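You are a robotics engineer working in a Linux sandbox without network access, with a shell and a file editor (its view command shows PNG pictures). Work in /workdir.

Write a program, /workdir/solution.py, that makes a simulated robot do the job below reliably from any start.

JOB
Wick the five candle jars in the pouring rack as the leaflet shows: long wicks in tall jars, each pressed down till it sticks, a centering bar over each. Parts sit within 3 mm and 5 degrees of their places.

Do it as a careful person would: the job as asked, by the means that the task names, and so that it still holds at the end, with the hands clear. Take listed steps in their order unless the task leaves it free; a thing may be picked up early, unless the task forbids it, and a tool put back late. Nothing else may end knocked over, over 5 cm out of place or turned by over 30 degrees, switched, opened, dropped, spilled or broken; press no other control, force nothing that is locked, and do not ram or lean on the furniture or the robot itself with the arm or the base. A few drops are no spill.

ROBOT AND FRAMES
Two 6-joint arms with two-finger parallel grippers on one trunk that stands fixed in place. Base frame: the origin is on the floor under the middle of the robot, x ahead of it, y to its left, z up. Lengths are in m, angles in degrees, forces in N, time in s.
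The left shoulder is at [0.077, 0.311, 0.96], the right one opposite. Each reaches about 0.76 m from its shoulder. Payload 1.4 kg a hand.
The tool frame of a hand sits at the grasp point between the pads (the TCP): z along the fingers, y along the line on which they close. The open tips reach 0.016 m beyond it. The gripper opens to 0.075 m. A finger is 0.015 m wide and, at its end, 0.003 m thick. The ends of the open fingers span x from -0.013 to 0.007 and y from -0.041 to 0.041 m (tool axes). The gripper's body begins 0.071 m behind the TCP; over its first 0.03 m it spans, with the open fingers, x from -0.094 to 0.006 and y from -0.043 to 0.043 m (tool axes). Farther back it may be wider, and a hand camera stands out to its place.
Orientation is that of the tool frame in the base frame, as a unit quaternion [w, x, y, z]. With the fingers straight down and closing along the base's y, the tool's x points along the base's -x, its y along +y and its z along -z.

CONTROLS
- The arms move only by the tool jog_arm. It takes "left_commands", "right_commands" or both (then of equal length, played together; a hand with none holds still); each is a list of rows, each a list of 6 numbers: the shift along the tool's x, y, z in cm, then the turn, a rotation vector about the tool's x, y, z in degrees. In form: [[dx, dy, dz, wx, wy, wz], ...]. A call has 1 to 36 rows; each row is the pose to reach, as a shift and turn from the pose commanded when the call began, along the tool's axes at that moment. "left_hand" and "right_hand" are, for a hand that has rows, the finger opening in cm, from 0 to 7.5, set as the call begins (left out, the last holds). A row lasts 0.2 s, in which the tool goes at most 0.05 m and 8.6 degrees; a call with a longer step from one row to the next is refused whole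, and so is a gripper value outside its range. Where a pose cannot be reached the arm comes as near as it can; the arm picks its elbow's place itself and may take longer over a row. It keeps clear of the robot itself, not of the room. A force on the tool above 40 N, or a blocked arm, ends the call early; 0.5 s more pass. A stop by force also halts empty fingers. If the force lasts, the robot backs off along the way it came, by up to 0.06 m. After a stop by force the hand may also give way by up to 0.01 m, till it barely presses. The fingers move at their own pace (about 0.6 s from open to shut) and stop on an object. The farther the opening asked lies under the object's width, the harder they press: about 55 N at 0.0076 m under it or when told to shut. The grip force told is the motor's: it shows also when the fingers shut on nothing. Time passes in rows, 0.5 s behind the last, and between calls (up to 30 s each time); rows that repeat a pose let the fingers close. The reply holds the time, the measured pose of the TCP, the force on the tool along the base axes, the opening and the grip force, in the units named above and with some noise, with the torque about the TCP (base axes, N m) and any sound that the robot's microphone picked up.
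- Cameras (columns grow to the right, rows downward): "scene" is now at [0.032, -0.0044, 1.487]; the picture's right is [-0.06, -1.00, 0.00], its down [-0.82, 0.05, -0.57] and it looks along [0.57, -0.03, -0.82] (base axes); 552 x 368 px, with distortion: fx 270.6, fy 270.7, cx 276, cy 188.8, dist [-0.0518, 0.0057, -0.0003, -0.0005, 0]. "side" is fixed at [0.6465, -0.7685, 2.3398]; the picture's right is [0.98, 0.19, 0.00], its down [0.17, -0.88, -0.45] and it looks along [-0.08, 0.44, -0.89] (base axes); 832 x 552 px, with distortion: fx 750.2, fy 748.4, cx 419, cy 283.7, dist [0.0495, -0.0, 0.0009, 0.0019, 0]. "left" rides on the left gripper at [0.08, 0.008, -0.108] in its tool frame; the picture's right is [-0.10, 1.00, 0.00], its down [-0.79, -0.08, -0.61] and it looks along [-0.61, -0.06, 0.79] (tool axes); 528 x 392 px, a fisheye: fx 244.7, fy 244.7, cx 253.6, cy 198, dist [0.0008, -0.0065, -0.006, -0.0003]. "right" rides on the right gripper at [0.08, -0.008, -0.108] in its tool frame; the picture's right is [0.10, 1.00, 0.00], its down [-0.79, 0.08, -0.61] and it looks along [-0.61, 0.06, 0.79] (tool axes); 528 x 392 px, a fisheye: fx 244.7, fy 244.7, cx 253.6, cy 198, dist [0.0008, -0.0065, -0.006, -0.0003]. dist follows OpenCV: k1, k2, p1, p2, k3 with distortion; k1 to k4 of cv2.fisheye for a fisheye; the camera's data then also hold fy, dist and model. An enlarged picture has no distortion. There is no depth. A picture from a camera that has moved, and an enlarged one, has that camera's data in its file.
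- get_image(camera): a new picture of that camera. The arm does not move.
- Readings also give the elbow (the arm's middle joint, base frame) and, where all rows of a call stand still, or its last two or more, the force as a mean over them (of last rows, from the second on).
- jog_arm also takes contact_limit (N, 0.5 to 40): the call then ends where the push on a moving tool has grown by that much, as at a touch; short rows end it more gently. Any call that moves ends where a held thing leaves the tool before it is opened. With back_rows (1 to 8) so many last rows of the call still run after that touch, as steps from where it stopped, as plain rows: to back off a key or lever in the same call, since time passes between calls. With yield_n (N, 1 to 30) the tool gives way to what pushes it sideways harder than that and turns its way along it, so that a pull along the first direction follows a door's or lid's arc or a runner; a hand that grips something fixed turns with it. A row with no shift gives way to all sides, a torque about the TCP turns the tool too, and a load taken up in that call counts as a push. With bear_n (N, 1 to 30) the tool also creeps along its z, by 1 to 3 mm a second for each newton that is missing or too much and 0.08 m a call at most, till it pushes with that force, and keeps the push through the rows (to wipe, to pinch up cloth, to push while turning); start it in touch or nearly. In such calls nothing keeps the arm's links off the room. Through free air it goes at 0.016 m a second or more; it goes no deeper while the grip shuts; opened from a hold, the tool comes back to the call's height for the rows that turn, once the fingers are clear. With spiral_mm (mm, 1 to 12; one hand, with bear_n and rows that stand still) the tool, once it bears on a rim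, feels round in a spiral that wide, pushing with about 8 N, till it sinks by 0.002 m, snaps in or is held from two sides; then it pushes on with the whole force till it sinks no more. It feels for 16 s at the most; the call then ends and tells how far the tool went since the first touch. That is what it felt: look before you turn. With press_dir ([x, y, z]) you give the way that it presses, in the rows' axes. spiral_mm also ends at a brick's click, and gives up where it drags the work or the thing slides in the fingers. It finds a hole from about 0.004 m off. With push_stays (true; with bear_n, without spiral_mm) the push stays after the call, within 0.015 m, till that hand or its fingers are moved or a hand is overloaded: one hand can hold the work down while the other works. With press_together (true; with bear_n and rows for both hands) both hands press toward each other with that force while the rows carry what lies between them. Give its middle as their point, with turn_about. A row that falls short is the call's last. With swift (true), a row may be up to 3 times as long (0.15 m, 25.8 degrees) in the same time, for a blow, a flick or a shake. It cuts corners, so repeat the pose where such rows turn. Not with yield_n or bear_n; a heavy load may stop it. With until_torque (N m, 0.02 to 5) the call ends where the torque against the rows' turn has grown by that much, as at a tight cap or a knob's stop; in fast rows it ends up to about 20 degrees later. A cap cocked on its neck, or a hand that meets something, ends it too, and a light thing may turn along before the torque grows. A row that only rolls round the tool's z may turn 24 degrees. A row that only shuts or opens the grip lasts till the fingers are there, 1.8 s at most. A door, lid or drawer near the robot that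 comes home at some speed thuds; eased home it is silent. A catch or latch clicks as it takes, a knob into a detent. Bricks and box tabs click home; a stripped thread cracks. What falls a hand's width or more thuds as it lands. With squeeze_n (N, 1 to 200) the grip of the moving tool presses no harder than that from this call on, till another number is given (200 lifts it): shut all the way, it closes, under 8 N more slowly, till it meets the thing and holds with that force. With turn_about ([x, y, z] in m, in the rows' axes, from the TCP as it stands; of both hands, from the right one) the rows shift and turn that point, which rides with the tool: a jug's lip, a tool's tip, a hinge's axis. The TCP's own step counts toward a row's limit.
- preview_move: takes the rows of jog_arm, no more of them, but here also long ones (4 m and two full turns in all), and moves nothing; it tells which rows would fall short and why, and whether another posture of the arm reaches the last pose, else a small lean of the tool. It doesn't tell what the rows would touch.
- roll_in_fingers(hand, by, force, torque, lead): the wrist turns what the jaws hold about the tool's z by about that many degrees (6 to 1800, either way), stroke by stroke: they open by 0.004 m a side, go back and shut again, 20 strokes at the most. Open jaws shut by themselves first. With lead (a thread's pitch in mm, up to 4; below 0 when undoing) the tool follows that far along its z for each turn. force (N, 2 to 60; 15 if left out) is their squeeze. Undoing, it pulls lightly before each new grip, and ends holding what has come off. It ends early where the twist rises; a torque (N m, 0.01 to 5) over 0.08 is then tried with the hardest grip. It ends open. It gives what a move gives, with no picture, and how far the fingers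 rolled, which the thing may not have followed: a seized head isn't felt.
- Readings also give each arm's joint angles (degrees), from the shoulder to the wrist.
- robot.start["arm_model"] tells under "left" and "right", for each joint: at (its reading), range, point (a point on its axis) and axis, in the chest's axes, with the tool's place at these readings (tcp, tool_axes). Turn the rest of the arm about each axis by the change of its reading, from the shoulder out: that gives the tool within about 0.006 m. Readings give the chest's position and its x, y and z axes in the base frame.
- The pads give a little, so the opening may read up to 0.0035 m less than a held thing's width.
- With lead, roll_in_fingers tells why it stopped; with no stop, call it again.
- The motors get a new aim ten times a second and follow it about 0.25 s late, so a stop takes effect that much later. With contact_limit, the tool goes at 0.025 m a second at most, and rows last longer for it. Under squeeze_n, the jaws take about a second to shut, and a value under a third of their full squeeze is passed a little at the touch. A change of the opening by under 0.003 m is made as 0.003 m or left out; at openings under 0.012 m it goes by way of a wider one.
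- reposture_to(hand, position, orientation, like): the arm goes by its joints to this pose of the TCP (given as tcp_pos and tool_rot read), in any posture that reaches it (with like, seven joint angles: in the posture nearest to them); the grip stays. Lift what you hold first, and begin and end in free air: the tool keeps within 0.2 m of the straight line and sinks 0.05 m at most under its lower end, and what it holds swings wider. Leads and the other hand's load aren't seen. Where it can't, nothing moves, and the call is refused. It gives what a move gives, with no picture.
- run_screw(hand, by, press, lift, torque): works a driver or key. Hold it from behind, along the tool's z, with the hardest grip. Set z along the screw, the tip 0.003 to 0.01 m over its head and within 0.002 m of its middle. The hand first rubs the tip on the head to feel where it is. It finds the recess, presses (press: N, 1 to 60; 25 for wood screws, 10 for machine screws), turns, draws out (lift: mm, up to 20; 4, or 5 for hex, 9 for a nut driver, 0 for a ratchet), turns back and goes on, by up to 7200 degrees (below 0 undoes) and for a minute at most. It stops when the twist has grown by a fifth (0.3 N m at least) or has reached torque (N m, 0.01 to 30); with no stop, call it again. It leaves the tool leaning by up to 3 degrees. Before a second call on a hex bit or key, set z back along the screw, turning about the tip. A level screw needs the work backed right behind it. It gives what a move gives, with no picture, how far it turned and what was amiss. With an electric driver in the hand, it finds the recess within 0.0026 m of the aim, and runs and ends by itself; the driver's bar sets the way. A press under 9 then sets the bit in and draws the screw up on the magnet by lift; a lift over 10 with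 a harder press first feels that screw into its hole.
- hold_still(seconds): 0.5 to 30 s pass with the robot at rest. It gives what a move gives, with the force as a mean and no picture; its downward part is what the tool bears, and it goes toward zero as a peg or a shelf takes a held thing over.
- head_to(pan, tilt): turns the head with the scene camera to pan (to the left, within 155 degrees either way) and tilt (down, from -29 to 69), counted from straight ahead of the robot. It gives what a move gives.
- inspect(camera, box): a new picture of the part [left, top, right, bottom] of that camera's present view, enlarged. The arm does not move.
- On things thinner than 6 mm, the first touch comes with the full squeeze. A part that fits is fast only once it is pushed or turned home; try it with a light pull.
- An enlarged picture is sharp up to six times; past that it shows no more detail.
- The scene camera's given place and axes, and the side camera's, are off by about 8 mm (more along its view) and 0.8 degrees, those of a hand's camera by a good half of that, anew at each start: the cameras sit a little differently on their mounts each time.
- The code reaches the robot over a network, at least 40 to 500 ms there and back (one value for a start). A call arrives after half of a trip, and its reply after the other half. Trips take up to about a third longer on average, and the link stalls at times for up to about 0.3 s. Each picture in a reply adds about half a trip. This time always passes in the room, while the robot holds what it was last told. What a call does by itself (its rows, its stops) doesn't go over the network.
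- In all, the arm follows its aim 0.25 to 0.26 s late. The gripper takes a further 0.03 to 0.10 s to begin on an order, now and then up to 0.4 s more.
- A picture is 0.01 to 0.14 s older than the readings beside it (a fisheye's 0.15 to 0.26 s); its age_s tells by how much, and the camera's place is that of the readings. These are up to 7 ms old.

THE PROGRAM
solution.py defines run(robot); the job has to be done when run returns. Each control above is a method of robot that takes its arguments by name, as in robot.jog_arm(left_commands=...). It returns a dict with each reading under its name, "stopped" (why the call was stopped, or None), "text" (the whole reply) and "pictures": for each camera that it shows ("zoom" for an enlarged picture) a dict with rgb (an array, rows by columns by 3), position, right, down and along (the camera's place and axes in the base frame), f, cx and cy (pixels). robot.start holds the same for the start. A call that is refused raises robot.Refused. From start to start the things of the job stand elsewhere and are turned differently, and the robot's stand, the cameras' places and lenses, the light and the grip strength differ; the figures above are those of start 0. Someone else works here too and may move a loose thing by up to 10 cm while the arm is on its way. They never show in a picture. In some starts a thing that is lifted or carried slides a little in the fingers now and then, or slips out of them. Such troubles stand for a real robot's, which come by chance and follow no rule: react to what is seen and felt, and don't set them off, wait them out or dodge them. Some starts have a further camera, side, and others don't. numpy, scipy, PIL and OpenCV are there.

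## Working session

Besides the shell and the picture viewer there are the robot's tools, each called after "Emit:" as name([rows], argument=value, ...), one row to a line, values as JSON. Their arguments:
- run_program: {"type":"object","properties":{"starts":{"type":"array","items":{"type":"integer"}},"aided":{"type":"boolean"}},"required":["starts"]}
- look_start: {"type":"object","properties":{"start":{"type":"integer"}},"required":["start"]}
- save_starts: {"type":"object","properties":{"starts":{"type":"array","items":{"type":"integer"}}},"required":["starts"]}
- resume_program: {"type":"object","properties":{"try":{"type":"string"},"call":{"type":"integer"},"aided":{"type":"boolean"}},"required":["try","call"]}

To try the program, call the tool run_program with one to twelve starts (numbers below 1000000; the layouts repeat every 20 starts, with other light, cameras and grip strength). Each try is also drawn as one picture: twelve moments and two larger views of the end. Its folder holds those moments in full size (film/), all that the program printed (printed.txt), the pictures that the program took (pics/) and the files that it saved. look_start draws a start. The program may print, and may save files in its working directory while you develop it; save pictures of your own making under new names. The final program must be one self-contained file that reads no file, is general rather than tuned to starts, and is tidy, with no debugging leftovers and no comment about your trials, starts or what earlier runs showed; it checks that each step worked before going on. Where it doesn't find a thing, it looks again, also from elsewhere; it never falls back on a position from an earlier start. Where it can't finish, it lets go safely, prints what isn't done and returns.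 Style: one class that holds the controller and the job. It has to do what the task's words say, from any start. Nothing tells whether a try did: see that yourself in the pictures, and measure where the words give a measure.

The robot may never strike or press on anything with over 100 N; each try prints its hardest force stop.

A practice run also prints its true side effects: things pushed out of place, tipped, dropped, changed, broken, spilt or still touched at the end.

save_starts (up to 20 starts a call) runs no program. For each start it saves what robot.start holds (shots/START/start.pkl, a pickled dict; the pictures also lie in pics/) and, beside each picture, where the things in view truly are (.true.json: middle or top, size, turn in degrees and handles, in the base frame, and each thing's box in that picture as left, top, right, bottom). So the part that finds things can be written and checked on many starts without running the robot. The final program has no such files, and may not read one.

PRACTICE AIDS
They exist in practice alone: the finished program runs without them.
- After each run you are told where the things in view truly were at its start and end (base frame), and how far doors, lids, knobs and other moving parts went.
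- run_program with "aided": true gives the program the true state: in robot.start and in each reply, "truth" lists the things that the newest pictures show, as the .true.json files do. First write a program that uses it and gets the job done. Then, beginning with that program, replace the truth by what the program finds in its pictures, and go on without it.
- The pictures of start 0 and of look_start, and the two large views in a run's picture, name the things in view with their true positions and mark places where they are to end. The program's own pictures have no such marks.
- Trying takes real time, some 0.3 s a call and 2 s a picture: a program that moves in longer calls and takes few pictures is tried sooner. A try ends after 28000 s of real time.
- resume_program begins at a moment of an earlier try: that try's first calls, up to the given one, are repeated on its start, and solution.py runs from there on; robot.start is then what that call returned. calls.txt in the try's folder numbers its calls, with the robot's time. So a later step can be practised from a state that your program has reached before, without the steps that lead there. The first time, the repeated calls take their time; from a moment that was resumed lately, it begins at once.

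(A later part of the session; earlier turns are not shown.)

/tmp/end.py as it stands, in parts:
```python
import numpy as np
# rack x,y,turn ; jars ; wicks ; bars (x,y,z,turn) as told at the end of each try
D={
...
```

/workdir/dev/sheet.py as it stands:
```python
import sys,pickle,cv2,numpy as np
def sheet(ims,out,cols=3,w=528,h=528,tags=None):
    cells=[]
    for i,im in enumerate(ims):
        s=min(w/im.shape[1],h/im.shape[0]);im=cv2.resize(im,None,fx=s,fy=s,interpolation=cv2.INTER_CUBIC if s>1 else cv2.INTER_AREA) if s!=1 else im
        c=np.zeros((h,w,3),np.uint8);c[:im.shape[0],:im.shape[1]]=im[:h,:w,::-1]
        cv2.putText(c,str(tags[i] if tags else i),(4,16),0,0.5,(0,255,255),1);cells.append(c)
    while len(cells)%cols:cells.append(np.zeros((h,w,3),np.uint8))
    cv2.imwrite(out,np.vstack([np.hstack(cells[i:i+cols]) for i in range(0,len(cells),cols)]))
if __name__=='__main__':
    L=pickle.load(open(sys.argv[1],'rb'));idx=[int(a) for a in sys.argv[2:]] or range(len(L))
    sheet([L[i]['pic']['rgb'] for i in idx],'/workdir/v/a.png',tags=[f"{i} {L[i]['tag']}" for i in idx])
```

Emit:
run_program(starts=[2002,2025,2048,2071,2094,2116,2137,2159,2169,2191,2213,2222])

```text
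start 2002: the program ran to its end; ended at 2262 s after 1206 calls; force stops 0; side effects: wk jar3 is still touched; picture: runs/028_start2002/film.png
truly, at the start (base frame, m): pouring rack middle [0.495, -0.08, 0.76], turned -90.0 degrees; short candle jar middle [0.634, 0.22, 0.77], turned -124.0 degrees; centering bar middle [0.554, -0.425, 0.757], turned -42.0 degrees; tall candle jar middle [0.281, 0.247, 0.783], turned 139.0 degrees; centering bar middle [0.472, -0.356, 0.757], turned -143.0 degrees; short candle jar middle [0.466, 0.193, 0.774], turned -106.0 degrees; centering bar middle [0.404, -0.434, 0.757], turned -160.0 degrees; tall candle jar middle [0.279, 0.02, 0.783], turned -77.0 degrees; centering bar middle [0.393, -0.353, 0.756], turned 115.0 degrees; short candle jar middle [0.453, 0.337, 0.763], turned 115.0 degrees; centering bar middle [0.319, -0.27, 0.756], turned 61.0 degrees; short wick middle [0.355, 0.07, 0.787], turned -90.0 degrees; long wick middle [0.355, -0.095, 0.796], turned -90.0 degrees; short wick middle [0.355, 0.015, 0.787], turned -90.0 degrees; long wick middle [0.355, -0.15, 0.796], turned -90.0 degrees; short wick middle [0.355, -0.04, 0.787], turned -90.0 degrees
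truly, at the end (base frame, m): pouring rack middle [0.496, -0.082, 0.76], turned -90.0 degrees; short candle jar middle [0.495, 0.075, 0.782], turned -140.0 degrees; centering bar middle [0.555, -0.425, 0.757], turned -42.0 degrees; tall candle jar middle [0.496, -0.159, 0.791], turned 158.0 degrees; centering bar middle [0.496, -0.081, 0.808], turned 0.0 degrees; short candle jar middle [0.496, -0.238, 0.782], turned 171.0 degrees; centering bar middle [0.496, -0.159, 0.826], turned 180.0 degrees; tall candle jar middle [0.134, -0.003, 0.164], turned -96.0 degrees; centering bar middle [0.495, 0.075, 0.808], turned -180.0 degrees; short candle jar middle [0.496, -0.082, 0.782], turned 5.0 degrees; centering bar middle [0.496, -0.237, 0.808], turned 180.0 degrees; short wick middle [0.496, -0.238, 0.8], turned 71.0 degrees; long wick middle [0.495, -0.159, 0.809], turned 48.0 degrees; short wick middle [0.495, 0.075, 0.8], turned -47.0 degrees; long wick middle [0.355, -0.15, 0.796], turned -90.0 degrees; short wick middle [0.496, -0.082, 0.8], turned -35.0 degrees
the short jar is in place at ring 1
the short jar is in place at ring 3
the short jar is in place at ring 5
the tall jar slipped out of the right hand
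a tall jar was not found
the tall jar is in place at ring 2
a tall jar was not found
the short wick is in place at ring 1
the short wick is in place at ring 3
the short wick is in place at ring 5
the tall wick is in place at ring 2
a tall jar was not found
the bar is in place at ring 1
the bar is in place at ring 3
the bar is in place at ring 5
the bar is in place at ring 2
a tall jar was not found
Not done: jar at ring 4, wick at ring 4, bar at ring 4

start 2025: the program ran to its end; ended at 1355 s after 929 calls; force stops 0; side effects: none; picture: runs/028_start2025/film.png
truly, at the start (base frame, m): pouring rack middle [0.595, 0.07, 0.76], turned -90.0 degrees; short candle jar middle [0.373, 0.433, 0.773], turned -95.0 degrees; centering bar middle [0.643, -0.198, 0.757], turned -38.0 degrees; tall candle jar middle [0.489, 0.38, 0.783], turned -36.0 degrees; centering bar middle [0.597, -0.262, 0.757], turned -34.0 degrees; short candle jar middle [0.645, 0.329, 0.775], turned -54.0 degrees; centering bar middle [0.412, -0.203, 0.756], turned -92.0 degrees; tall candle jar middle [0.354, 0.196, 0.779], turned 109.0 degrees; centering bar middle [0.51, -0.25, 0.757], turned 84.0 degrees; short candle jar middle [0.518, 0.476, 0.763], turned 155.0 degrees; centering bar middle [0.511, -0.135, 0.757], turned -105.0 degrees; short wick middle [0.455, 0.22, 0.787], turned -90.0 degrees; long wick middle [0.455, 0.055, 0.796], turned -90.0 degrees; short wick middle [0.455, 0.165, 0.787], turned -90.0 degrees; long wick middle [0.455, 0.0, 0.796], turned -90.0 degrees; short wick middle [0.455, 0.11, 0.787], turned -90.0 degrees
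truly, at the end (base frame, m): pouring rack middle [0.595, 0.07, 0.76], turned -90.0 degrees; short candle jar middle [0.594, -0.087, 0.782], turned -130.0 degrees; centering bar middle [0.595, -0.008, 0.826], turned 0.0 degrees; tall candle jar middle [0.595, 0.148, 0.791], turned -42.0 degrees; centering bar middle [0.596, 0.148, 0.826], turned 0.0 degrees; short candle jar middle [0.595, 0.226, 0.782], turned -69.0 degrees; centering bar middle [0.596, 0.07, 0.808], turned -1.0 degrees; tall candle jar middle [0.595, -0.009, 0.791], turned 37.0 degrees; centering bar middle [0.595, 0.227, 0.808], turned 180.0 degrees; short candle jar middle [0.595, 0.07, 0.782], turned -169.0 degrees; centering bar middle [0.594, -0.086, 0.808], turned -180.0 degrees; short wick middle [0.595, 0.07, 0.8], turned 168.0 degrees; long wick middle [0.595, -0.009, 0.809], turned -13.0 degrees; short wick middle [0.595, 0.226, 0.8], turned 34.0 degrees; long wick middle [0.595, 0.148, 0.809], turned -15.0 degrees; short wick middle [0.594, -0.087, 0.8], turned -90.0 degrees
the short jar is in place at ring 1
the short jar is in place at ring 3
the short jar is in place at ring 5
the tall jar is in place at ring 2
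the tall jar is in place at ring 4
the short wick is in place at ring 1
the short wick is in place at ring 3
the short wick is in place at ring 5
the tall wick is in place at ring 2
the tall wick is in place at ring 4
the bar is in place at ring 1
the bar is in place at ring 3
the bar is in place at ring 5
the bar is in place at ring 2
the bar is in place at ring 4
All five jars are wicked and have their bars.

start 2048: the program ran to its end; ended at 1518 s after 954 calls; force stops 0; side effects: none; picture: runs/028_start2048/film.png
truly, at the start (base frame, m): pouring rack middle [0.595, 0.02, 0.76], turned -90.0 degrees; short candle jar middle [0.392, 0.377, 0.774], turned -54.0 degrees; centering bar middle [0.676, -0.292, 0.757], turned 38.0 degrees; tall candle jar middle [0.479, 0.364, 0.783], turned -166.0 degrees; centering bar middle [0.623, -0.248, 0.757], turned 93.0 degrees; short candle jar middle [0.657, 0.289, 0.775], turned -114.0 degrees; centering bar middle [0.473, -0.306, 0.756], turned 113.0 degrees; tall candle jar middle [0.402, 0.021, 0.783], turned -162.0 degrees; centering bar middle [0.4, -0.262, 0.756], turned -93.0 degrees; short candle jar middle [0.612, 0.425, 0.769], turned -87.0 degrees; centering bar middle [0.409, -0.129, 0.756], turned -73.0 degrees; short wick middle [0.455, 0.17, 0.787], turned -90.0 degrees; long wick middle [0.455, 0.005, 0.796], turned -90.0 degrees; short wick middle [0.455, 0.115, 0.787], turned -90.0 degrees; long wick middle [0.455, -0.05, 0.796], turned -90.0 degrees; short wick middle [0.455, 0.06, 0.787], turned -90.0 degrees
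truly, at the end (base frame, m): pouring rack middle [0.595, 0.019, 0.76], turned -90.0 degrees; short candle jar middle [0.595, 0.019, 0.782], turned -74.0 degrees; centering bar middle [0.596, -0.058, 0.826], turned 0.0 degrees; tall candle jar middle [0.595, 0.097, 0.791], turned 153.0 degrees; centering bar middle [0.594, 0.098, 0.826], turned 180.0 degrees; short candle jar middle [0.595, 0.175, 0.782], turned -134.0 degrees; centering bar middle [0.595, 0.02, 0.808], turned 179.0 degrees; tall candle jar middle [0.595, -0.059, 0.791], turned -101.0 degrees; centering bar middle [0.596, 0.174, 0.808], turned 0.0 degrees; short candle jar middle [0.595, -0.137, 0.782], turned 154.0 degrees; centering bar middle [0.596, -0.137, 0.808], turned -180.0 degrees; short wick middle [0.595, 0.175, 0.8], turned -120.0 degrees; long wick middle [0.595, 0.097, 0.809], turned 3.0 degrees; short wick middle [0.595, 0.019, 0.8], turned -16.0 degrees; long wick middle [0.595, -0.059, 0.809], turned 174.0 degrees; short wick middle [0.595, -0.137, 0.8], turned -85.0 degrees
the short jar is in place at ring 1
the short jar is in place at ring 3
the short jar is in place at ring 5
the tall jar is in place at ring 2
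the tall jar is in place at ring 4
the short wick is in place at ring 1
the short wick is in place at ring 3
the short wick is in place at ring 5
the tall wick is in place at ring 2
the tall wick is in place at ring 4
the bar is in place at ring 1
the bar is in place at ring 3
the bar is in place at ring 5
the bar is in place at ring 2
the bar is in place at ring 4
All five jars are wicked and have their bars.

start 2071: the program ran to its end; ended at 1576 s after 892 calls; force stops 0; side effects: none; picture: runs/028_start2071/film.png
truly, at the start (base frame, m): pouring rack middle [0.491, 0.02, 0.761], turned -99.0 degrees; short candle jar middle [0.518, 0.383, 0.775], turned 70.0 degrees; centering bar middle [0.533, -0.237, 0.757], turned -43.0 degrees; tall candle jar middle [0.356, 0.317, 0.783], turned -90.0 degrees; centering bar middle [0.435, -0.27, 0.757], turned -90.0 degrees; short candle jar middle [0.49, 0.265, 0.775], turned -90.0 degrees; centering bar middle [0.374, -0.28, 0.757], turned -135.0 degrees; tall candle jar middle [0.247, 0.176, 0.783], turned -141.0 degrees; centering bar middle [0.274, -0.282, 0.756], turned -147.0 degrees; short candle jar middle [0.294, 0.381, 0.774], turned -90.0 degrees; centering bar middle [0.354, -0.199, 0.757], turned -81.0 degrees; short wick middle [0.305, 0.17, 0.787], turned -90.0 degrees; long wick middle [0.305, 0.005, 0.796], turned -90.0 degrees; short wick middle [0.305, 0.115, 0.787], turned -90.0 degrees; long wick middle [0.305, -0.05, 0.796], turned -90.0 degrees; short wick middle [0.305, 0.06, 0.787], turned -90.0 degrees
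truly, at the end (base frame, m): pouring rack middle [0.491, 0.02, 0.761], turned -99.0 degrees; short candle jar middle [0.517, 0.174, 0.783], turned -149.0 degrees; centering bar middle [0.505, 0.097, 0.826], turned 171.0 degrees; tall candle jar middle [0.479, -0.057, 0.792], turned -130.0 degrees; centering bar middle [0.465, -0.134, 0.808], turned -9.0 degrees; short candle jar middle [0.465, -0.134, 0.782], turned -119.0 degrees; centering bar middle [0.49, 0.021, 0.808], turned -9.0 degrees; tall candle jar middle [0.504, 0.097, 0.792], turned 113.0 degrees; centering bar middle [0.478, -0.057, 0.826], turned -9.0 degrees; short candle jar middle [0.49, 0.02, 0.783], turned 34.0 degrees; centering bar middle [0.517, 0.174, 0.808], turned -9.0 degrees; short wick middle [0.516, 0.174, 0.801], turned -50.0 degrees; long wick middle [0.504, 0.097, 0.81], turned 14.0 degrees; short wick middle [0.49, 0.02, 0.801], turned 19.0 degrees; long wick middle [0.479, -0.057, 0.81], turned 84.0 degrees; short wick middle [0.465, -0.134, 0.801], turned -164.0 degrees
the short jar is not where it was
the short jar is in place at ring 1
the short jar is in place at ring 3
the short jar is in place at ring 5
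the tall jar is in place at ring 2
the tall jar is in place at ring 4
the short wick is in place at ring 1
the short wick is in place at ring 3
the short wick is in place at ring 5
the tall wick is in place at ring 2
the tall wick is in place at ring 4
the bar is in place at ring 1
the bar is in place at ring 3
the bar is in place at ring 5
the bar is in place at ring 2
the bar is in place at ring 4
All five jars are wicked and have their bars.

start 2094: the program ran to its end; ended at 1520 s after 974 calls; force stops 0; side effects: none; picture: runs/028_start2094/film.png
truly, at the start (base frame, m): pouring rack middle [0.513, 0.001, 0.76], turned 73.0 degrees; short candle jar middle [0.394, 0.449, 0.763], turned 92.0 degrees; centering bar middle [0.559, -0.244, 0.757], turned -88.0 degrees; tall candle jar middle [0.489, 0.452, 0.772], turned 41.0 degrees; centering bar middle [0.441, -0.301, 0.757], turned -170.0 degrees; short candle jar middle [0.292, 0.118, 0.774], turned -157.0 degrees; centering bar middle [0.299, -0.334, 0.756], turned -15.0 degrees; tall candle jar middle [0.554, 0.29, 0.784], turned 156.0 degrees; centering bar middle [0.581, -0.313, 0.757], turned -150.0 degrees; short candle jar middle [0.417, 0.372, 0.774], turned -103.0 degrees; centering bar middle [0.279, -0.253, 0.753], turned -148.0 degrees; short wick middle [0.355, 0.17, 0.787], turned -90.0 degrees; long wick middle [0.355, 0.005, 0.796], turned -90.0 degrees; short wick middle [0.355, 0.115, 0.787], turned -90.0 degrees; long wick middle [0.355, -0.05, 0.796], turned -90.0 degrees; short wick middle [0.355, 0.06, 0.787], turned -90.0 degrees
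truly, at the end (base frame, m): pouring rack middle [0.514, 0.0, 0.76], turned 73.0 degrees; short candle jar middle [0.513, 0.0, 0.782], turned 156.0 degrees; centering bar middle [0.513, 0.0, 0.808], turned -17.0 degrees; tall candle jar middle [0.536, 0.075, 0.792], turned 98.0 degrees; centering bar middle [0.469, -0.15, 0.808], turned 163.0 degrees; short candle jar middle [0.469, -0.149, 0.782], turned 175.0 degrees; centering bar middle [0.49, -0.074, 0.826], turned -17.0 degrees; tall candle jar middle [0.49, -0.074, 0.791], turned 129.0 degrees; centering bar middle [0.537, 0.075, 0.826], turned 163.0 degrees; short candle jar middle [0.558, 0.15, 0.783], turned -147.0 degrees; centering bar middle [0.559, 0.149, 0.808], turned -17.0 degrees; short wick middle [0.558, 0.15, 0.801], turned 32.0 degrees; long wick middle [0.49, -0.074, 0.809], turned 16.0 degrees; short wick middle [0.513, 0.0, 0.801], turned -171.0 degrees; long wick middle [0.536, 0.075, 0.81], turned -12.0 degrees; short wick middle [0.468, -0.149, 0.8], turned -94.0 degrees
the short jar is in place at ring 1
the short jar is in place at ring 3
the short jar is in place at ring 5
the tall jar is in place at ring 2
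the tall jar is in place at ring 4
the short wick is in place at ring 1
the short wick is in place at ring 3
the short wick is in place at ring 5
the tall wick is in place at ring 2
the tall wick is in place at ring 4
the bar is in place at ring 1
the bar is in place at ring 3
the bar is in place at ring 5
the bar is in place at ring 2
the bar is in place at ring 4
All five jars are wicked and have their bars.

start 2116: the program ran to its end; ended at 1588 s after 945 calls; force stops 0; side effects: none; picture: runs/028_start2116/film.png
truly, at the start (base frame, m): pouring rack middle [0.595, 0.02, 0.76], turned -90.0 degrees; short candle jar middle [0.658, 0.415, 0.77], turned -57.0 degrees; centering bar middle [0.663, -0.223, 0.757], turned 37.0 degrees; tall candle jar middle [0.468, 0.35, 0.783], turned 170.0 degrees; centering bar middle [0.42, -0.299, 0.756], turned -89.0 degrees; short candle jar middle [0.681, 0.029, 0.775], turned 125.0 degrees; centering bar middle [0.625, -0.303, 0.757], turned 21.0 degrees; tall candle jar middle [0.482, 0.269, 0.783], turned -139.0 degrees; centering bar middle [0.554, -0.237, 0.757], turned -122.0 degrees; short candle jar middle [0.46, 0.438, 0.763], turned 47.0 degrees; centering bar middle [0.414, -0.021, 0.756], turned 71.0 degrees; short wick middle [0.455, 0.17, 0.787], turned -90.0 degrees; long wick middle [0.455, 0.005, 0.796], turned -90.0 degrees; short wick middle [0.455, 0.115, 0.787], turned -90.0 degrees; long wick middle [0.455, -0.05, 0.796], turned -90.0 degrees; short wick middle [0.455, 0.06, 0.787], turned -90.0 degrees
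truly, at the end (base frame, m): pouring rack middle [0.595, 0.02, 0.76], turned -90.0 degrees; short candle jar middle [0.594, -0.137, 0.782], turned -163.0 degrees; centering bar middle [0.594, 0.021, 0.808], turned 0.0 degrees; tall candle jar middle [0.595, 0.098, 0.791], turned 34.0 degrees; centering bar middle [0.596, -0.057, 0.826], turned 0.0 degrees; short candle jar middle [0.595, 0.176, 0.782], turned 132.0 degrees; centering bar middle [0.596, 0.098, 0.826], turned 0.0 degrees; tall candle jar middle [0.595, -0.058, 0.791], turned -130.0 degrees; centering bar middle [0.596, 0.176, 0.808], turned 179.0 degrees; short candle jar middle [0.594, 0.02, 0.782], turned 57.0 degrees; centering bar middle [0.595, -0.137, 0.808], turned 0.0 degrees; short wick middle [0.595, 0.176, 0.8], turned 4.0 degrees; long wick middle [0.595, 0.098, 0.809], turned 1.0 degrees; short wick middle [0.594, 0.02, 0.8], turned -10.0 degrees; long wick middle [0.595, -0.058, 0.809], turned -90.0 degrees; short wick middle [0.594, -0.137, 0.8], turned -65.0 degrees
the short jar is in place at ring 1
the short jar is in place at ring 3
the short jar is in place at ring 5
the tall jar is in place at ring 2
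the tall jar is not where it was
the tall jar is in place at ring 4
the short wick is in place at ring 1
the short wick is in place at ring 3
the short wick is in place at ring 5
the tall wick is in place at ring 2
the tall wick is in place at ring 4
the bar is in place at ring 1
the bar is in place at ring 3
the bar is in place at ring 5
the bar is in place at ring 2
the bar is in place at ring 4
All five jars are wicked and have their bars.

start 2137: the program ran to its end; ended at 1481 s after 881 calls; force stops 0; side effects: none; picture: runs/028_start2137/film.png
truly, at the start (base frame, m): pouring rack middle [0.445, -0.13, 0.76], turned -90.0 degrees; short candle jar middle [0.502, 0.235, 0.775], turned -45.0 degrees; centering bar middle [0.485, -0.378, 0.757], turned 30.0 degrees; tall candle jar middle [0.269, 0.301, 0.772], turned 87.0 degrees; centering bar middle [0.253, -0.365, 0.756], turned -90.0 degrees; short candle jar middle [0.423, 0.121, 0.774], turned 67.0 degrees; centering bar middle [0.504, -0.466, 0.757], turned 102.0 degrees; tall candle jar middle [0.238, -0.197, 0.783], turned -124.0 degrees; centering bar middle [0.389, -0.387, 0.757], turned 164.0 degrees; short candle jar middle [0.357, 0.29, 0.763], turned -46.0 degrees; centering bar middle [0.276, -0.498, 0.756], turned -28.0 degrees; short wick middle [0.305, 0.02, 0.787], turned -90.0 degrees; long wick middle [0.305, -0.145, 0.796], turned -90.0 degrees; short wick middle [0.305, -0.035, 0.787], turned -90.0 degrees; long wick middle [0.305, -0.2, 0.796], turned -90.0 degrees; short wick middle [0.305, -0.09, 0.787], turned -90.0 degrees
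truly, at the end (base frame, m): pouring rack middle [0.445, -0.13, 0.76], turned -90.0 degrees; short candle jar middle [0.444, 0.026, 0.782], turned -59.0 degrees; centering bar middle [0.443, 0.026, 0.808], turned -180.0 degrees; tall candle jar middle [0.444, -0.053, 0.791], turned 109.0 degrees; centering bar middle [0.444, -0.131, 0.808], turned 0.0 degrees; short candle jar middle [0.445, -0.286, 0.782], turned 18.0 degrees; centering bar middle [0.445, -0.052, 0.826], turned 180.0 degrees; tall candle jar middle [0.445, -0.209, 0.791], turned -107.0 degrees; centering bar middle [0.444, -0.286, 0.808], turned 0.0 degrees; short candle jar middle [0.445, -0.131, 0.782], turned -176.0 degrees; centering bar middle [0.445, -0.209, 0.826], turned -180.0 degrees; short wick middle [0.444, -0.286, 0.8], turned -86.0 degrees; long wick middle [0.444, -0.053, 0.809], turned 94.0 degrees; short wick middle [0.444, 0.026, 0.8], turned -63.0 degrees; long wick middle [0.445, -0.209, 0.809], turned -49.0 degrees; short wick middle [0.445, -0.131, 0.8], turned 74.0 degrees
the short jar is in place at ring 1
the short jar is in place at ring 3
the short jar is in place at ring 5
the tall jar is in place at ring 2
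the tall jar is in place at ring 4
the short wick is in place at ring 1
the short wick is in place at ring 3
the short wick is in place at ring 5
the tall wick is in place at ring 2
the tall wick is in place at ring 4
the bar is in place at ring 1
the bar is in place at ring 3
the bar is in place at ring 5
the bar is in place at ring 2
the bar is in place at ring 4
All five jars are wicked and have their bars.

start 2159: the program ran to its end; ended at 1691 s after 883 calls; force stops 0; side effects: none; picture: runs/028_start2159/film.png
truly, at the start (base frame, m): pouring rack middle [0.525, -0.097, 0.761], turned 79.0 degrees; short candle jar middle [0.621, 0.236, 0.772], turned 174.0 degrees; centering bar middle [0.55, -0.391, 0.757], turned 134.0 degrees; tall candle jar middle [0.416, 0.323, 0.778], turned 20.0 degrees; centering bar middle [0.458, -0.398, 0.757], turned 87.0 degrees; short candle jar middle [0.275, 0.126, 0.773], turned -102.0 degrees; centering bar middle [0.428, -0.323, 0.757], turned 5.0 degrees; tall candle jar middle [0.429, 0.174, 0.783], turned -88.0 degrees; centering bar middle [0.346, -0.405, 0.756], turned -11.0 degrees; short candle jar middle [0.51, 0.34, 0.763], turned -63.0 degrees; centering bar middle [0.329, -0.235, 0.756], turned -50.0 degrees; short wick middle [0.355, 0.07, 0.787], turned -90.0 degrees; long wick middle [0.355, -0.095, 0.796], turned -90.0 degrees; short wick middle [0.355, 0.015, 0.787], turned -90.0 degrees; long wick middle [0.355, -0.15, 0.796], turned -90.0 degrees; short wick middle [0.355, -0.04, 0.787], turned -90.0 degrees
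truly, at the end (base frame, m): pouring rack middle [0.525, -0.098, 0.761], turned 79.0 degrees; short candle jar middle [0.554, 0.056, 0.783], turned -166.0 degrees; centering bar middle [0.539, -0.02, 0.826], turned 169.0 degrees; tall candle jar middle [0.539, -0.021, 0.792], turned -124.0 degrees; centering bar middle [0.51, -0.174, 0.826], turned 170.0 degrees; short candle jar middle [0.496, -0.251, 0.782], turned 35.0 degrees; centering bar middle [0.553, 0.057, 0.808], turned -10.0 degrees; tall candle jar middle [0.511, -0.175, 0.791], turned -97.0 degrees; centering bar middle [0.525, -0.098, 0.808], turned -10.0 degrees; short candle jar middle [0.525, -0.098, 0.782], turned -28.0 degrees; centering bar middle [0.496, -0.252, 0.808], turned -11.0 degrees; short wick middle [0.553, 0.056, 0.801], turned -173.0 degrees; long wick middle [0.511, -0.175, 0.81], turned 47.0 degrees; short wick middle [0.525, -0.098, 0.801], turned -90.0 degrees; long wick middle [0.539, -0.021, 0.81], turned -165.0 degrees; short wick middle [0.496, -0.251, 0.8], turned -147.0 degrees
the short jar is in place at ring 1
the short jar is in place at ring 3
the short jar is in place at ring 5
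the tall jar is in place at ring 2
the tall jar is in place at ring 4
the short wick is in place at ring 1
the short wick is in place at ring 3
the short wick is in place at ring 5
the tall wick is in place at ring 2
the tall wick is in place at ring 4
the bar is in place at ring 1
the bar is in place at ring 3
the bar is in place at ring 5
the bar is in place at ring 2
the bar is in place at ring 4
All five jars are wicked and have their bars.

start 2169: the program ran to its end; ended at 1408 s after 879 calls; force stops 0; side effects: none; picture: runs/028_start2169/film.png
truly, at the start (base frame, m): pouring rack middle [0.445, 0.02, 0.76], turned -90.0 degrees; short candle jar middle [0.46, 0.329, 0.774], turned 87.0 degrees; centering bar middle [0.534, -0.254, 0.757], turned 21.0 degrees; tall candle jar middle [0.379, 0.316, 0.783], turned -7.0 degrees; centering bar middle [0.441, -0.277, 0.757], turned -166.0 degrees; short candle jar middle [0.529, 0.183, 0.775], turned -77.0 degrees; centering bar middle [0.325, -0.264, 0.756], turned -96.0 degrees; tall candle jar middle [0.237, 0.047, 0.783], turned 153.0 degrees; centering bar middle [0.27, -0.291, 0.756], turned -87.0 degrees; short candle jar middle [0.429, 0.423, 0.769], turned 158.0 degrees; centering bar middle [0.282, -0.194, 0.756], turned -19.0 degrees; short wick middle [0.305, 0.17, 0.787], turned -90.0 degrees; long wick middle [0.305, 0.005, 0.796], turned -90.0 degrees; short wick middle [0.305, 0.115, 0.787], turned -90.0 degrees; long wick middle [0.305, -0.05, 0.796], turned -90.0 degrees; short wick middle [0.305, 0.06, 0.787], turned -90.0 degrees
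truly, at the end (base frame, m): pouring rack middle [0.445, 0.02, 0.76], turned -90.0 degrees; short candle jar middle [0.444, 0.02, 0.782], turned -119.0 degrees; centering bar middle [0.445, 0.098, 0.826], turned 0.0 degrees; tall candle jar middle [0.445, -0.058, 0.791], turned -26.0 degrees; centering bar middle [0.446, -0.137, 0.808], turned -180.0 degrees; short candle jar middle [0.444, 0.176, 0.782], turned -94.0 degrees; centering bar middle [0.444, 0.175, 0.808], turned 180.0 degrees; tall candle jar middle [0.445, 0.097, 0.791], turned -175.0 degrees; centering bar middle [0.445, -0.057, 0.826], turned 0.0 degrees; short candle jar middle [0.445, -0.137, 0.782], turned 37.0 degrees; centering bar middle [0.444, 0.02, 0.808], turned 0.0 degrees; short wick middle [0.444, 0.02, 0.8], turned 48.0 degrees; long wick middle [0.445, 0.097, 0.809], turned -63.0 degrees; short wick middle [0.444, 0.176, 0.8], turned -49.0 degrees; long wick middle [0.445, -0.058, 0.809], turned 56.0 degrees; short wick middle [0.445, -0.137, 0.8], turned -95.0 degrees
the short jar is in place at ring 1
the short jar is in place at ring 3
the short jar is in place at ring 5
the tall jar is in place at ring 2
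the tall jar is in place at ring 4
the short wick is in place at ring 1
the short wick is in place at ring 3
the short wick is in place at ring 5
the tall wick is in place at ring 2
the tall wick is in place at ring 4
the bar is in place at ring 1
the bar is in place at ring 3
the bar is in place at ring 5
the bar is in place at ring 2
the bar is in place at ring 4
All five jars are wicked and have their bars.

start 2191: the program ran to its end; ended at 1597 s after 888 calls; force stops 0; side effects: none; picture: runs/028_start2191/film.png
truly, at the start (base frame, m): pouring rack middle [0.491, 0.02, 0.761], turned -99.0 degrees; short candle jar middle [0.518, 0.383, 0.775], turned 70.0 degrees; centering bar middle [0.533, -0.237, 0.757], turned -43.0 degrees; tall candle jar middle [0.356, 0.317, 0.783], turned -90.0 degrees; centering bar middle [0.435, -0.27, 0.757], turned -90.0 degrees; short candle jar middle [0.49, 0.265, 0.775], turned -90.0 degrees; centering bar middle [0.374, -0.28, 0.757], turned -135.0 degrees; tall candle jar middle [0.247, 0.176, 0.783], turned -141.0 degrees; centering bar middle [0.274, -0.282, 0.756], turned -147.0 degrees; short candle jar middle [0.294, 0.381, 0.774], turned -90.0 degrees; centering bar middle [0.354, -0.199, 0.757], turned -81.0 degrees; short wick middle [0.305, 0.17, 0.787], turned -90.0 degrees; long wick middle [0.305, 0.005, 0.796], turned -90.0 degrees; short wick middle [0.305, 0.115, 0.787], turned -90.0 degrees; long wick middle [0.305, -0.05, 0.796], turned -90.0 degrees; short wick middle [0.305, 0.06, 0.787], turned -90.0 degrees
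truly, at the end (base frame, m): pouring rack middle [0.49, 0.02, 0.761], turned -99.0 degrees; short candle jar middle [0.515, 0.174, 0.783], turned -152.0 degrees; centering bar middle [0.501, 0.097, 0.826], turned 171.0 degrees; tall candle jar middle [0.477, -0.057, 0.792], turned -101.0 degrees; centering bar middle [0.466, -0.133, 0.808], turned -9.0 degrees; short candle jar middle [0.465, -0.134, 0.782], turned -94.0 degrees; centering bar middle [0.49, 0.021, 0.808], turned -9.0 degrees; tall candle jar middle [0.502, 0.097, 0.792], turned -48.0 degrees; centering bar middle [0.478, -0.056, 0.826], turned -9.0 degrees; short candle jar middle [0.49, 0.02, 0.783], turned 10.0 degrees; centering bar middle [0.516, 0.174, 0.808], turned -9.0 degrees; short wick middle [0.49, 0.02, 0.801], turned 91.0 degrees; long wick middle [0.502, 0.097, 0.81], turned 152.0 degrees; short wick middle [0.515, 0.174, 0.801], turned 92.0 degrees; long wick middle [0.477, -0.057, 0.81], turned -28.0 degrees; short wick middle [0.465, -0.134, 0.801], turned 54.0 degrees
the short jar is in place at ring 1
the short jar is in place at ring 3
the short jar is in place at ring 5
the tall jar is in place at ring 2
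the tall jar is in place at ring 4
the short wick is in place at ring 1
the short wick is in place at ring 3
the short wick is in place at ring 5
the tall wick is in place at ring 2
the tall wick is in place at ring 4
the bar is in place at ring 1
the bar is in place at ring 3
the bar is in place at ring 5
the bar is in place at ring 2
the bar is in place at ring 4
All five jars are wicked and have their bars.

start 2213: the program ran to its end; ended at 1638 s after 967 calls; force stops 0; side effects: none; picture: runs/028_start2213/film.png
truly, at the start (base frame, m): pouring rack middle [0.445, 0.02, 0.76], turned -90.0 degrees; short candle jar middle [0.395, 0.391, 0.774], turned 93.0 degrees; centering bar middle [0.483, -0.255, 0.757], turned -99.0 degrees; tall candle jar middle [0.283, 0.449, 0.772], turned -91.0 degrees; centering bar middle [0.381, -0.322, 0.757], turned 20.0 degrees; short candle jar middle [0.415, 0.284, 0.774], turned -25.0 degrees; centering bar middle [0.373, -0.223, 0.757], turned 146.0 degrees; tall candle jar middle [0.239, 0.136, 0.783], turned 87.0 degrees; centering bar middle [0.292, -0.331, 0.756], turned 23.0 degrees; short candle jar middle [0.503, 0.426, 0.769], turned 88.0 degrees; centering bar middle [0.22, -0.27, 0.753], turned -66.0 degrees; short wick middle [0.305, 0.17, 0.787], turned -90.0 degrees; long wick middle [0.305, 0.005, 0.796], turned -90.0 degrees; short wick middle [0.305, 0.115, 0.787], turned -90.0 degrees; long wick middle [0.305, -0.05, 0.796], turned -90.0 degrees; short wick middle [0.305, 0.06, 0.787], turned -90.0 degrees
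truly, at the end (base frame, m): pouring rack middle [0.444, 0.02, 0.76], turned -90.0 degrees; short candle jar middle [0.444, 0.02, 0.782], turned -53.0 degrees; centering bar middle [0.443, 0.021, 0.808], turned 0.0 degrees; tall candle jar middle [0.444, -0.058, 0.791], turned 164.0 degrees; centering bar middle [0.444, -0.057, 0.826], turned 180.0 degrees; short candle jar middle [0.444, 0.176, 0.782], turned -179.0 degrees; centering bar middle [0.444, -0.135, 0.808], turned 180.0 degrees; tall candle jar middle [0.444, 0.098, 0.791], turned -155.0 degrees; centering bar middle [0.444, 0.175, 0.808], turned 0.0 degrees; short candle jar middle [0.444, -0.136, 0.782], turned -45.0 degrees; centering bar middle [0.444, 0.097, 0.826], turned 0.0 degrees; short wick middle [0.444, 0.176, 0.8], turned -41.0 degrees; long wick middle [0.444, -0.058, 0.809], turned -25.0 degrees; short wick middle [0.444, 0.02, 0.8], turned -50.0 degrees; long wick middle [0.444, 0.098, 0.809], turned -95.0 degrees; short wick middle [0.444, -0.136, 0.8], turned 30.0 degrees
the short jar is in place at ring 1
the short jar is in place at ring 3
the short jar slipped out of the left hand
the short jar is in place at ring 5
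the tall jar is in place at ring 2
the tall jar is in place at ring 4
the short wick is in place at ring 1
the short wick is in place at ring 3
the short wick is in place at ring 5
the tall wick is in place at ring 2
the tall wick is in place at ring 4
the bar is in place at ring 1
the bar is in place at ring 3
the bar is in place at ring 5
the bar is in place at ring 2
the bar is in place at ring 4
All five jars are wicked and have their bars.

start 2222: the program ran to its end; ended at 1522 s after 863 calls; force stops 0; side effects: none; picture: runs/028_start2222/film.png
truly, at the start (base frame, m): pouring rack middle [0.495, -0.08, 0.76], turned -90.0 degrees; short candle jar middle [0.634, 0.22, 0.77], turned -124.0 degrees; centering bar middle [0.554, -0.425, 0.757], turned -42.0 degrees; tall candle jar middle [0.281, 0.247, 0.783], turned 139.0 degrees; centering bar middle [0.472, -0.356, 0.757], turned -143.0 degrees; short candle jar middle [0.466, 0.193, 0.774], turned -106.0 degrees; centering bar middle [0.404, -0.434, 0.757], turned -160.0 degrees; tall candle jar middle [0.279, 0.02, 0.783], turned -77.0 degrees; centering bar middle [0.393, -0.353, 0.756], turned 115.0 degrees; short candle jar middle [0.453, 0.337, 0.763], turned 115.0 degrees; centering bar middle [0.319, -0.27, 0.756], turned 61.0 degrees; short wick middle [0.355, 0.07, 0.787], turned -90.0 degrees; long wick middle [0.355, -0.095, 0.796], turned -90.0 degrees; short wick middle [0.355, 0.015, 0.787], turned -90.0 degrees; long wick middle [0.355, -0.15, 0.796], turned -90.0 degrees; short wick middle [0.355, -0.04, 0.787], turned -90.0 degrees
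truly, at the end (base frame, m): pouring rack middle [0.495, -0.08, 0.76], turned -90.0 degrees; short candle jar middle [0.494, 0.075, 0.782], turned -140.0 degrees; centering bar middle [0.494, 0.076, 0.808], turned 0.0 degrees; tall candle jar middle [0.494, -0.002, 0.791], turned 17.0 degrees; centering bar middle [0.494, -0.158, 0.826], turned -180.0 degrees; short candle jar middle [0.495, -0.237, 0.782], turned 168.0 degrees; centering bar middle [0.494, -0.002, 0.826], turned 0.0 degrees; tall candle jar middle [0.494, -0.159, 0.791], turned 69.0 degrees; centering bar middle [0.494, -0.08, 0.808], turned 180.0 degrees; short candle jar middle [0.494, -0.08, 0.782], turned 8.0 degrees; centering bar middle [0.496, -0.236, 0.808], turned 0.0 degrees; short wick middle [0.494, -0.08, 0.8], turned -125.0 degrees; long wick middle [0.494, -0.159, 0.809], turned -70.0 degrees; short wick middle [0.494, 0.075, 0.8], turned 79.0 degrees; long wick middle [0.494, -0.002, 0.809], turned -25.0 degrees; short wick middle [0.495, -0.237, 0.8], turned -70.0 degrees
the short jar is in place at ring 1
the short jar is in place at ring 3
the short jar is in place at ring 5
the tall jar is in place at ring 2
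the tall jar is in place at ring 4
the short wick is in place at ring 1
the short wick is in place at ring 3
the short wick is in place at ring 5
the tall wick is in place at ring 2
the tall wick is in place at ring 4
the bar is in place at ring 1
the bar is in place at ring 3
the bar is in place at ring 5
the bar is in place at ring 2
the bar is in place at ring 4
All five jars are wicked and have their bars.
```

```bash
cd /workdir; cmp solution.py runs/028_start2222/solution.py && cmp solution.py main.py && echo "solution.py is the file that was run"; cat runs/028_start2002/printed.txt; ls runs/028_start2002/film; ls runs/028_start2002/pics | wc -l; cat dev/pz.py; python - <<'E'
import re
src=open('/tmp/end.py').read()
new='''D={
2025:((.595,.07,-90),'S.594,-.087,.782 T.595,.148,.791 S.595,.226,.782 T.595,-.009,.791 S.595,.07,.782','S.595,.07,.8 T.595,-.009,.809 S.595,.226,.8 T.595,.148,.809 S.594,-.087,.8','.595,-.008,.826,0 .596,.148,.826,0 .596,.07,.808,-1 .595,.227,.808,180 .594,-.086,.808,-180'),
2048:((.595,.019,-90),'S.595,.019,.782 T.595,.097,.791 S.595,.175,.782 T.595,-.059,.791 S.595,-.137,.782','S.595,.175,.8 T.595,.097,.809 S.595,.019,.8 T.595,-.059,.809 S.595,-.137,.8','.596,-.058,.826,0 .594,.098,.826,180 .595,.02,.808,179 .596,.174,.808,0 .596,-.137,.808,-180'),
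2071:((.491,.02,-99),'S.517,.174,.783 T.479,-.057,.792 S.465,-.134,.782 T.504,.097,.792 S.49,.02,.783','S.516,.174,.801 T.504,.097,.81 S.49,.02,.801 T.479,-.057,.81 S.465,-.134,.801','.505,.097,.826,171 .465,-.134,.808,-9 .49,.021,.808,-9 .478,-.057,.826,-9 .517,.174,.808,-9'),
2094:((.514,0,73),'S.513,0,.782 T.536,.075,.792 S.469,-.149,.782 T.49,-.074,.791 S.558,.15,.783','S.558,.15,.801 T.49,-.074,.809 S.513,0,.801 T.536,.075,.81 S.468,-.149,.8','.513,0,.808,-17 .469,-.15,.808,163 .49,-.074,.826,-17 .537,.075,.826,163 .559,.149,.808,-17'),
2116:((.595,.02,-90),'S.594,-.137,.782 T.595,.098,.791 S.595,.176,.782 T.595,-.058,.791 S.594,.02,.782','S.595,.176,.8 T.595,.098,.809 S.594,.02,.8 T.595,-.058,.809 S.594,-.137,.8','.594,.021,.808,0 .596,-.057,.826,0 .596,.098,.826,0 .596,.176,.808,179 .595,-.137,.808,0'),
2137:((.445,-.13,-90),'S.444,.026,.782 T.444,-.053,.791 S.445,-.286,.782 T.445,-.209,.791 S.445,-.131,.782','S.444,-.286,.8 T.444,-.053,.809 S.444,.026,.8 T.445,-.209,.809 S.445,-.131,.8','.443,.026,.808,-180 .444,-.131,.808,0 .445,-.052,.826,180 .444,-.286,.808,0 .445,-.209,.826,-180'),
2159:((.525,-.098,79),'S.554,.056,.783 T.539,-.021,.792 S.496,-.251,.782 T.511,-.175,.791 S.525,-.098,.782','S.553,.056,.801 T.511,-.175,.81 S.525,-.098,.801 T.539,-.021,.81 S.496,-.251,.8','.539,-.02,.826,169 .51,-.174,.826,170 .553,.057,.808,-10 .525,-.098,.808,-10 .496,-.252,.808,-11'),
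2169:((.445,.02,-90),'S.444,.02,.782 T.445,-.058,.791 S.444,.176,.782 T.445,.097,.791 S.445,-.137,.782','S.444,.02,.8 T.445,.097,.809 S.444,.176,.8 T.445,-.058,.809 S.445,-.137,.8','.445,.098,.826,0 .446,-.137,.808,-180 .444,.175,.808,180 .445,-.057,.826,0 .444,.02,.808,0'),
2191:((.49,.02,-99),'S.515,.174,.783 T.477,-.057,.792 S.465,-.134,.782 T.502,.097,.792 S.49,.02,.783','S.49,.02,.801 T.502,.097,.81 S.515,.174,.801 T.477,-.057,.81 S.465,-.134,.801','.501,.097,.826,171 .466,-.133,.808,-9 .49,.021,.808,-9 .478,-.056,.826,-9 .516,.174,.808,-9'),
2213:((.444,.02,-90),'S.444,.02,.782 T.444,-.058,.791 S.444,.176,.782 T.444,.098,.791 S.444,-.136,.782','S.444,.176,.8 T.444,-.058,.809 S.444,.02,.8 T.444,.098,.809 S.444,-.136,.8','.443,.021,.808,0 .444,-.057,.826,180 .444,-.135,.808,180 .444,.175,.808,0 .444,.097,.826,0'),
2222:((.495,-.08,-90),'S.494,.075,.782 T.494,-.002,.791 S.495,-.237,.782 T.494,-.159,.791 S.494,-.08,.782','S.494,-.08,.8 T.494,-.159,.809 S.494,.075,.8 T.494,-.002,.809 S.495,-.237,.8','.494,.076,.808,0 .494,-.158,.826,-180 .494,-.002,.826,0 .494,-.08,.808,180 .496,-.236,.808,0')}
'''
exec('import numpy as np\n'+new+src[src.index("Z={"):])
E
```

```text
solution.py is the file that was run
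the short jar is in place at ring 1
the short jar is in place at ring 3
the short jar is in place at ring 5
the tall jar slipped out of the right hand
a tall jar was not found
the tall jar is in place at ring 2
a tall jar was not found
the short wick is in place at ring 1
the short wick is in place at ring 3
the short wick is in place at ring 5
the tall wick is in place at ring 2
a tall jar was not found
the bar is in place at ring 1
the bar is in place at ring 3
the bar is in place at ring 5
the bar is in place at ring 2
a tall jar was not found
Not done: jar at ring 4, wick at ring 4, bar at ring 4
00_0s.png
01_60s.png
02_101s.png
03_222s.png
04_363s.png
05_556s.png
06_773s.png
07_1071s.png
08_1325s.png
09_1641s.png
10_1922s.png
11_2262s.png
894
import sys,glob,cv2;sys.path.insert(0,'dev')
from sheet import sheet
run,a,b=sys.argv[1],int(sys.argv[2]),int(sys.argv[3])
fs=[f for f in sorted(glob.glob(f'runs/{run}/pics/*_zoom.png'),key=lambda f:int(f.split('/')[-1].split('_')[0])) if a<=int(f.split('/')[-1].split('_')[0])<=b]
k=int(sys.argv[4]) if len(sys.argv)>4 else 300
sheet([cv2.imread(f)[...,::-1] for f in fs],'v/a.png',1800//k,k,k,tags=[f.split('/')[-1].split('_')[0] for f in fs])
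2025 order True {'j': 1.5, 'w': 1.5, 'b': 1.0} bar turn 1.0
2048 order True {'j': 0.5, 'w': 0.5, 'b': 1.4} bar turn 1.0
2071 order True {'j': 1.7, 'w': 1.7, 'b': 1.8} bar turn 0
2094 order True {'j': 1.9, 'w': 1.9, 'b': 1.3} bar turn 0
2116 order True {'j': 1.5, 'w': 1.5, 'b': 1.4} bar turn 1.0
2137 order True {'j': 1.5, 'w': 1.5, 'b': 2.0} bar turn 0
2159 order True {'j': 1.3, 'w': 2.0, 'b': 2.6} bar turn 1.0
2169 order True {'j': 1.1, 'w': 1.1, 'b': 1.4} bar turn 0
2191 order True {'j': 0.9, 'w': 0.9, 'b': 1.6} bar turn 0
2213 order True {'j': 0.5, 'w': 0.5, 'b': 1.4} bar turn 0
2222 order True {'j': 1.5, 'w': 1.5, 'b': 1.0} bar turn 0
```

View /workdir/runs/028_start2002/film.png

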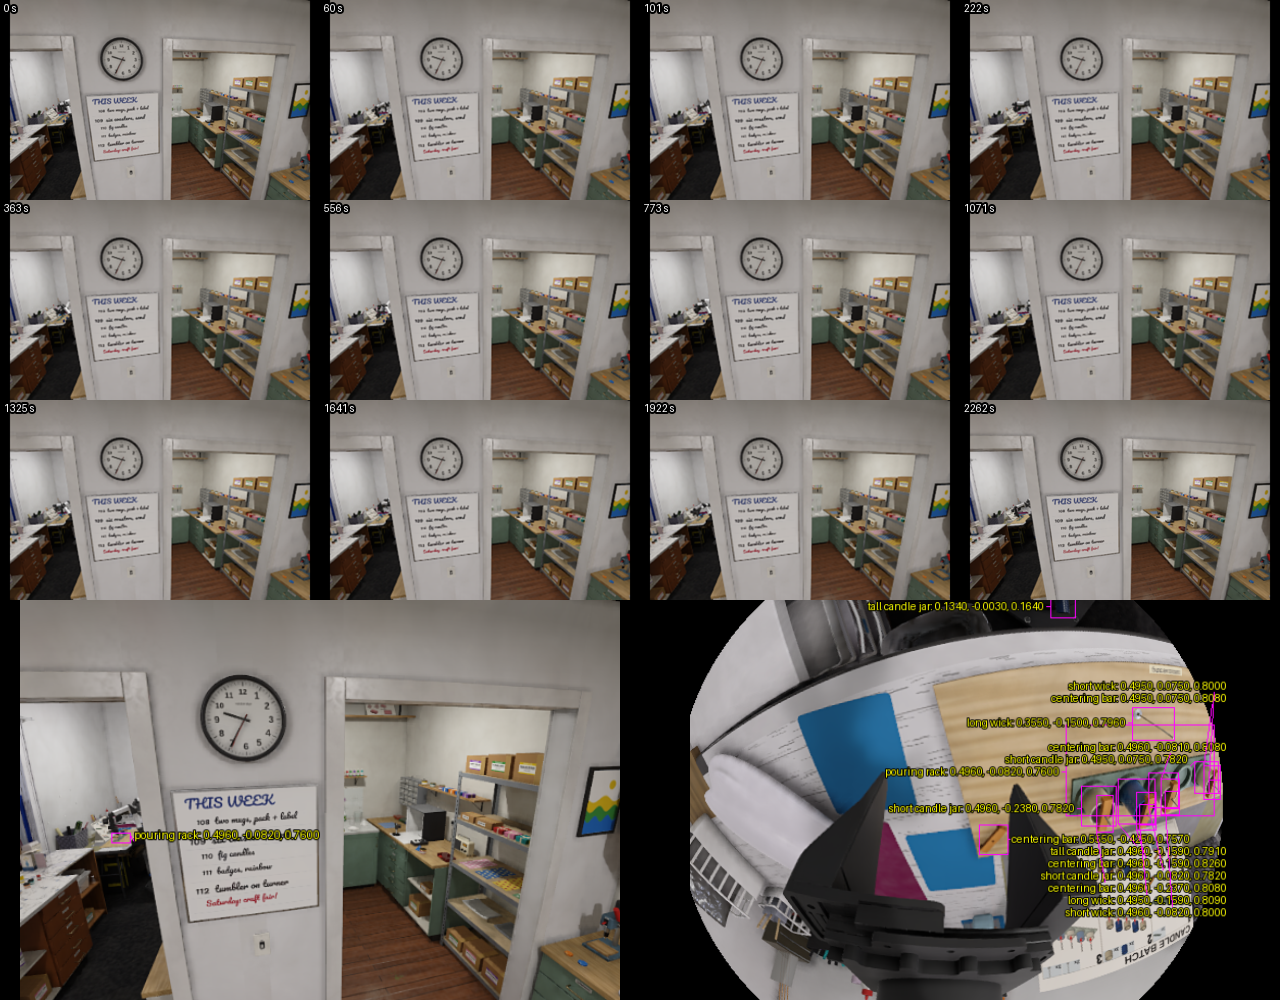

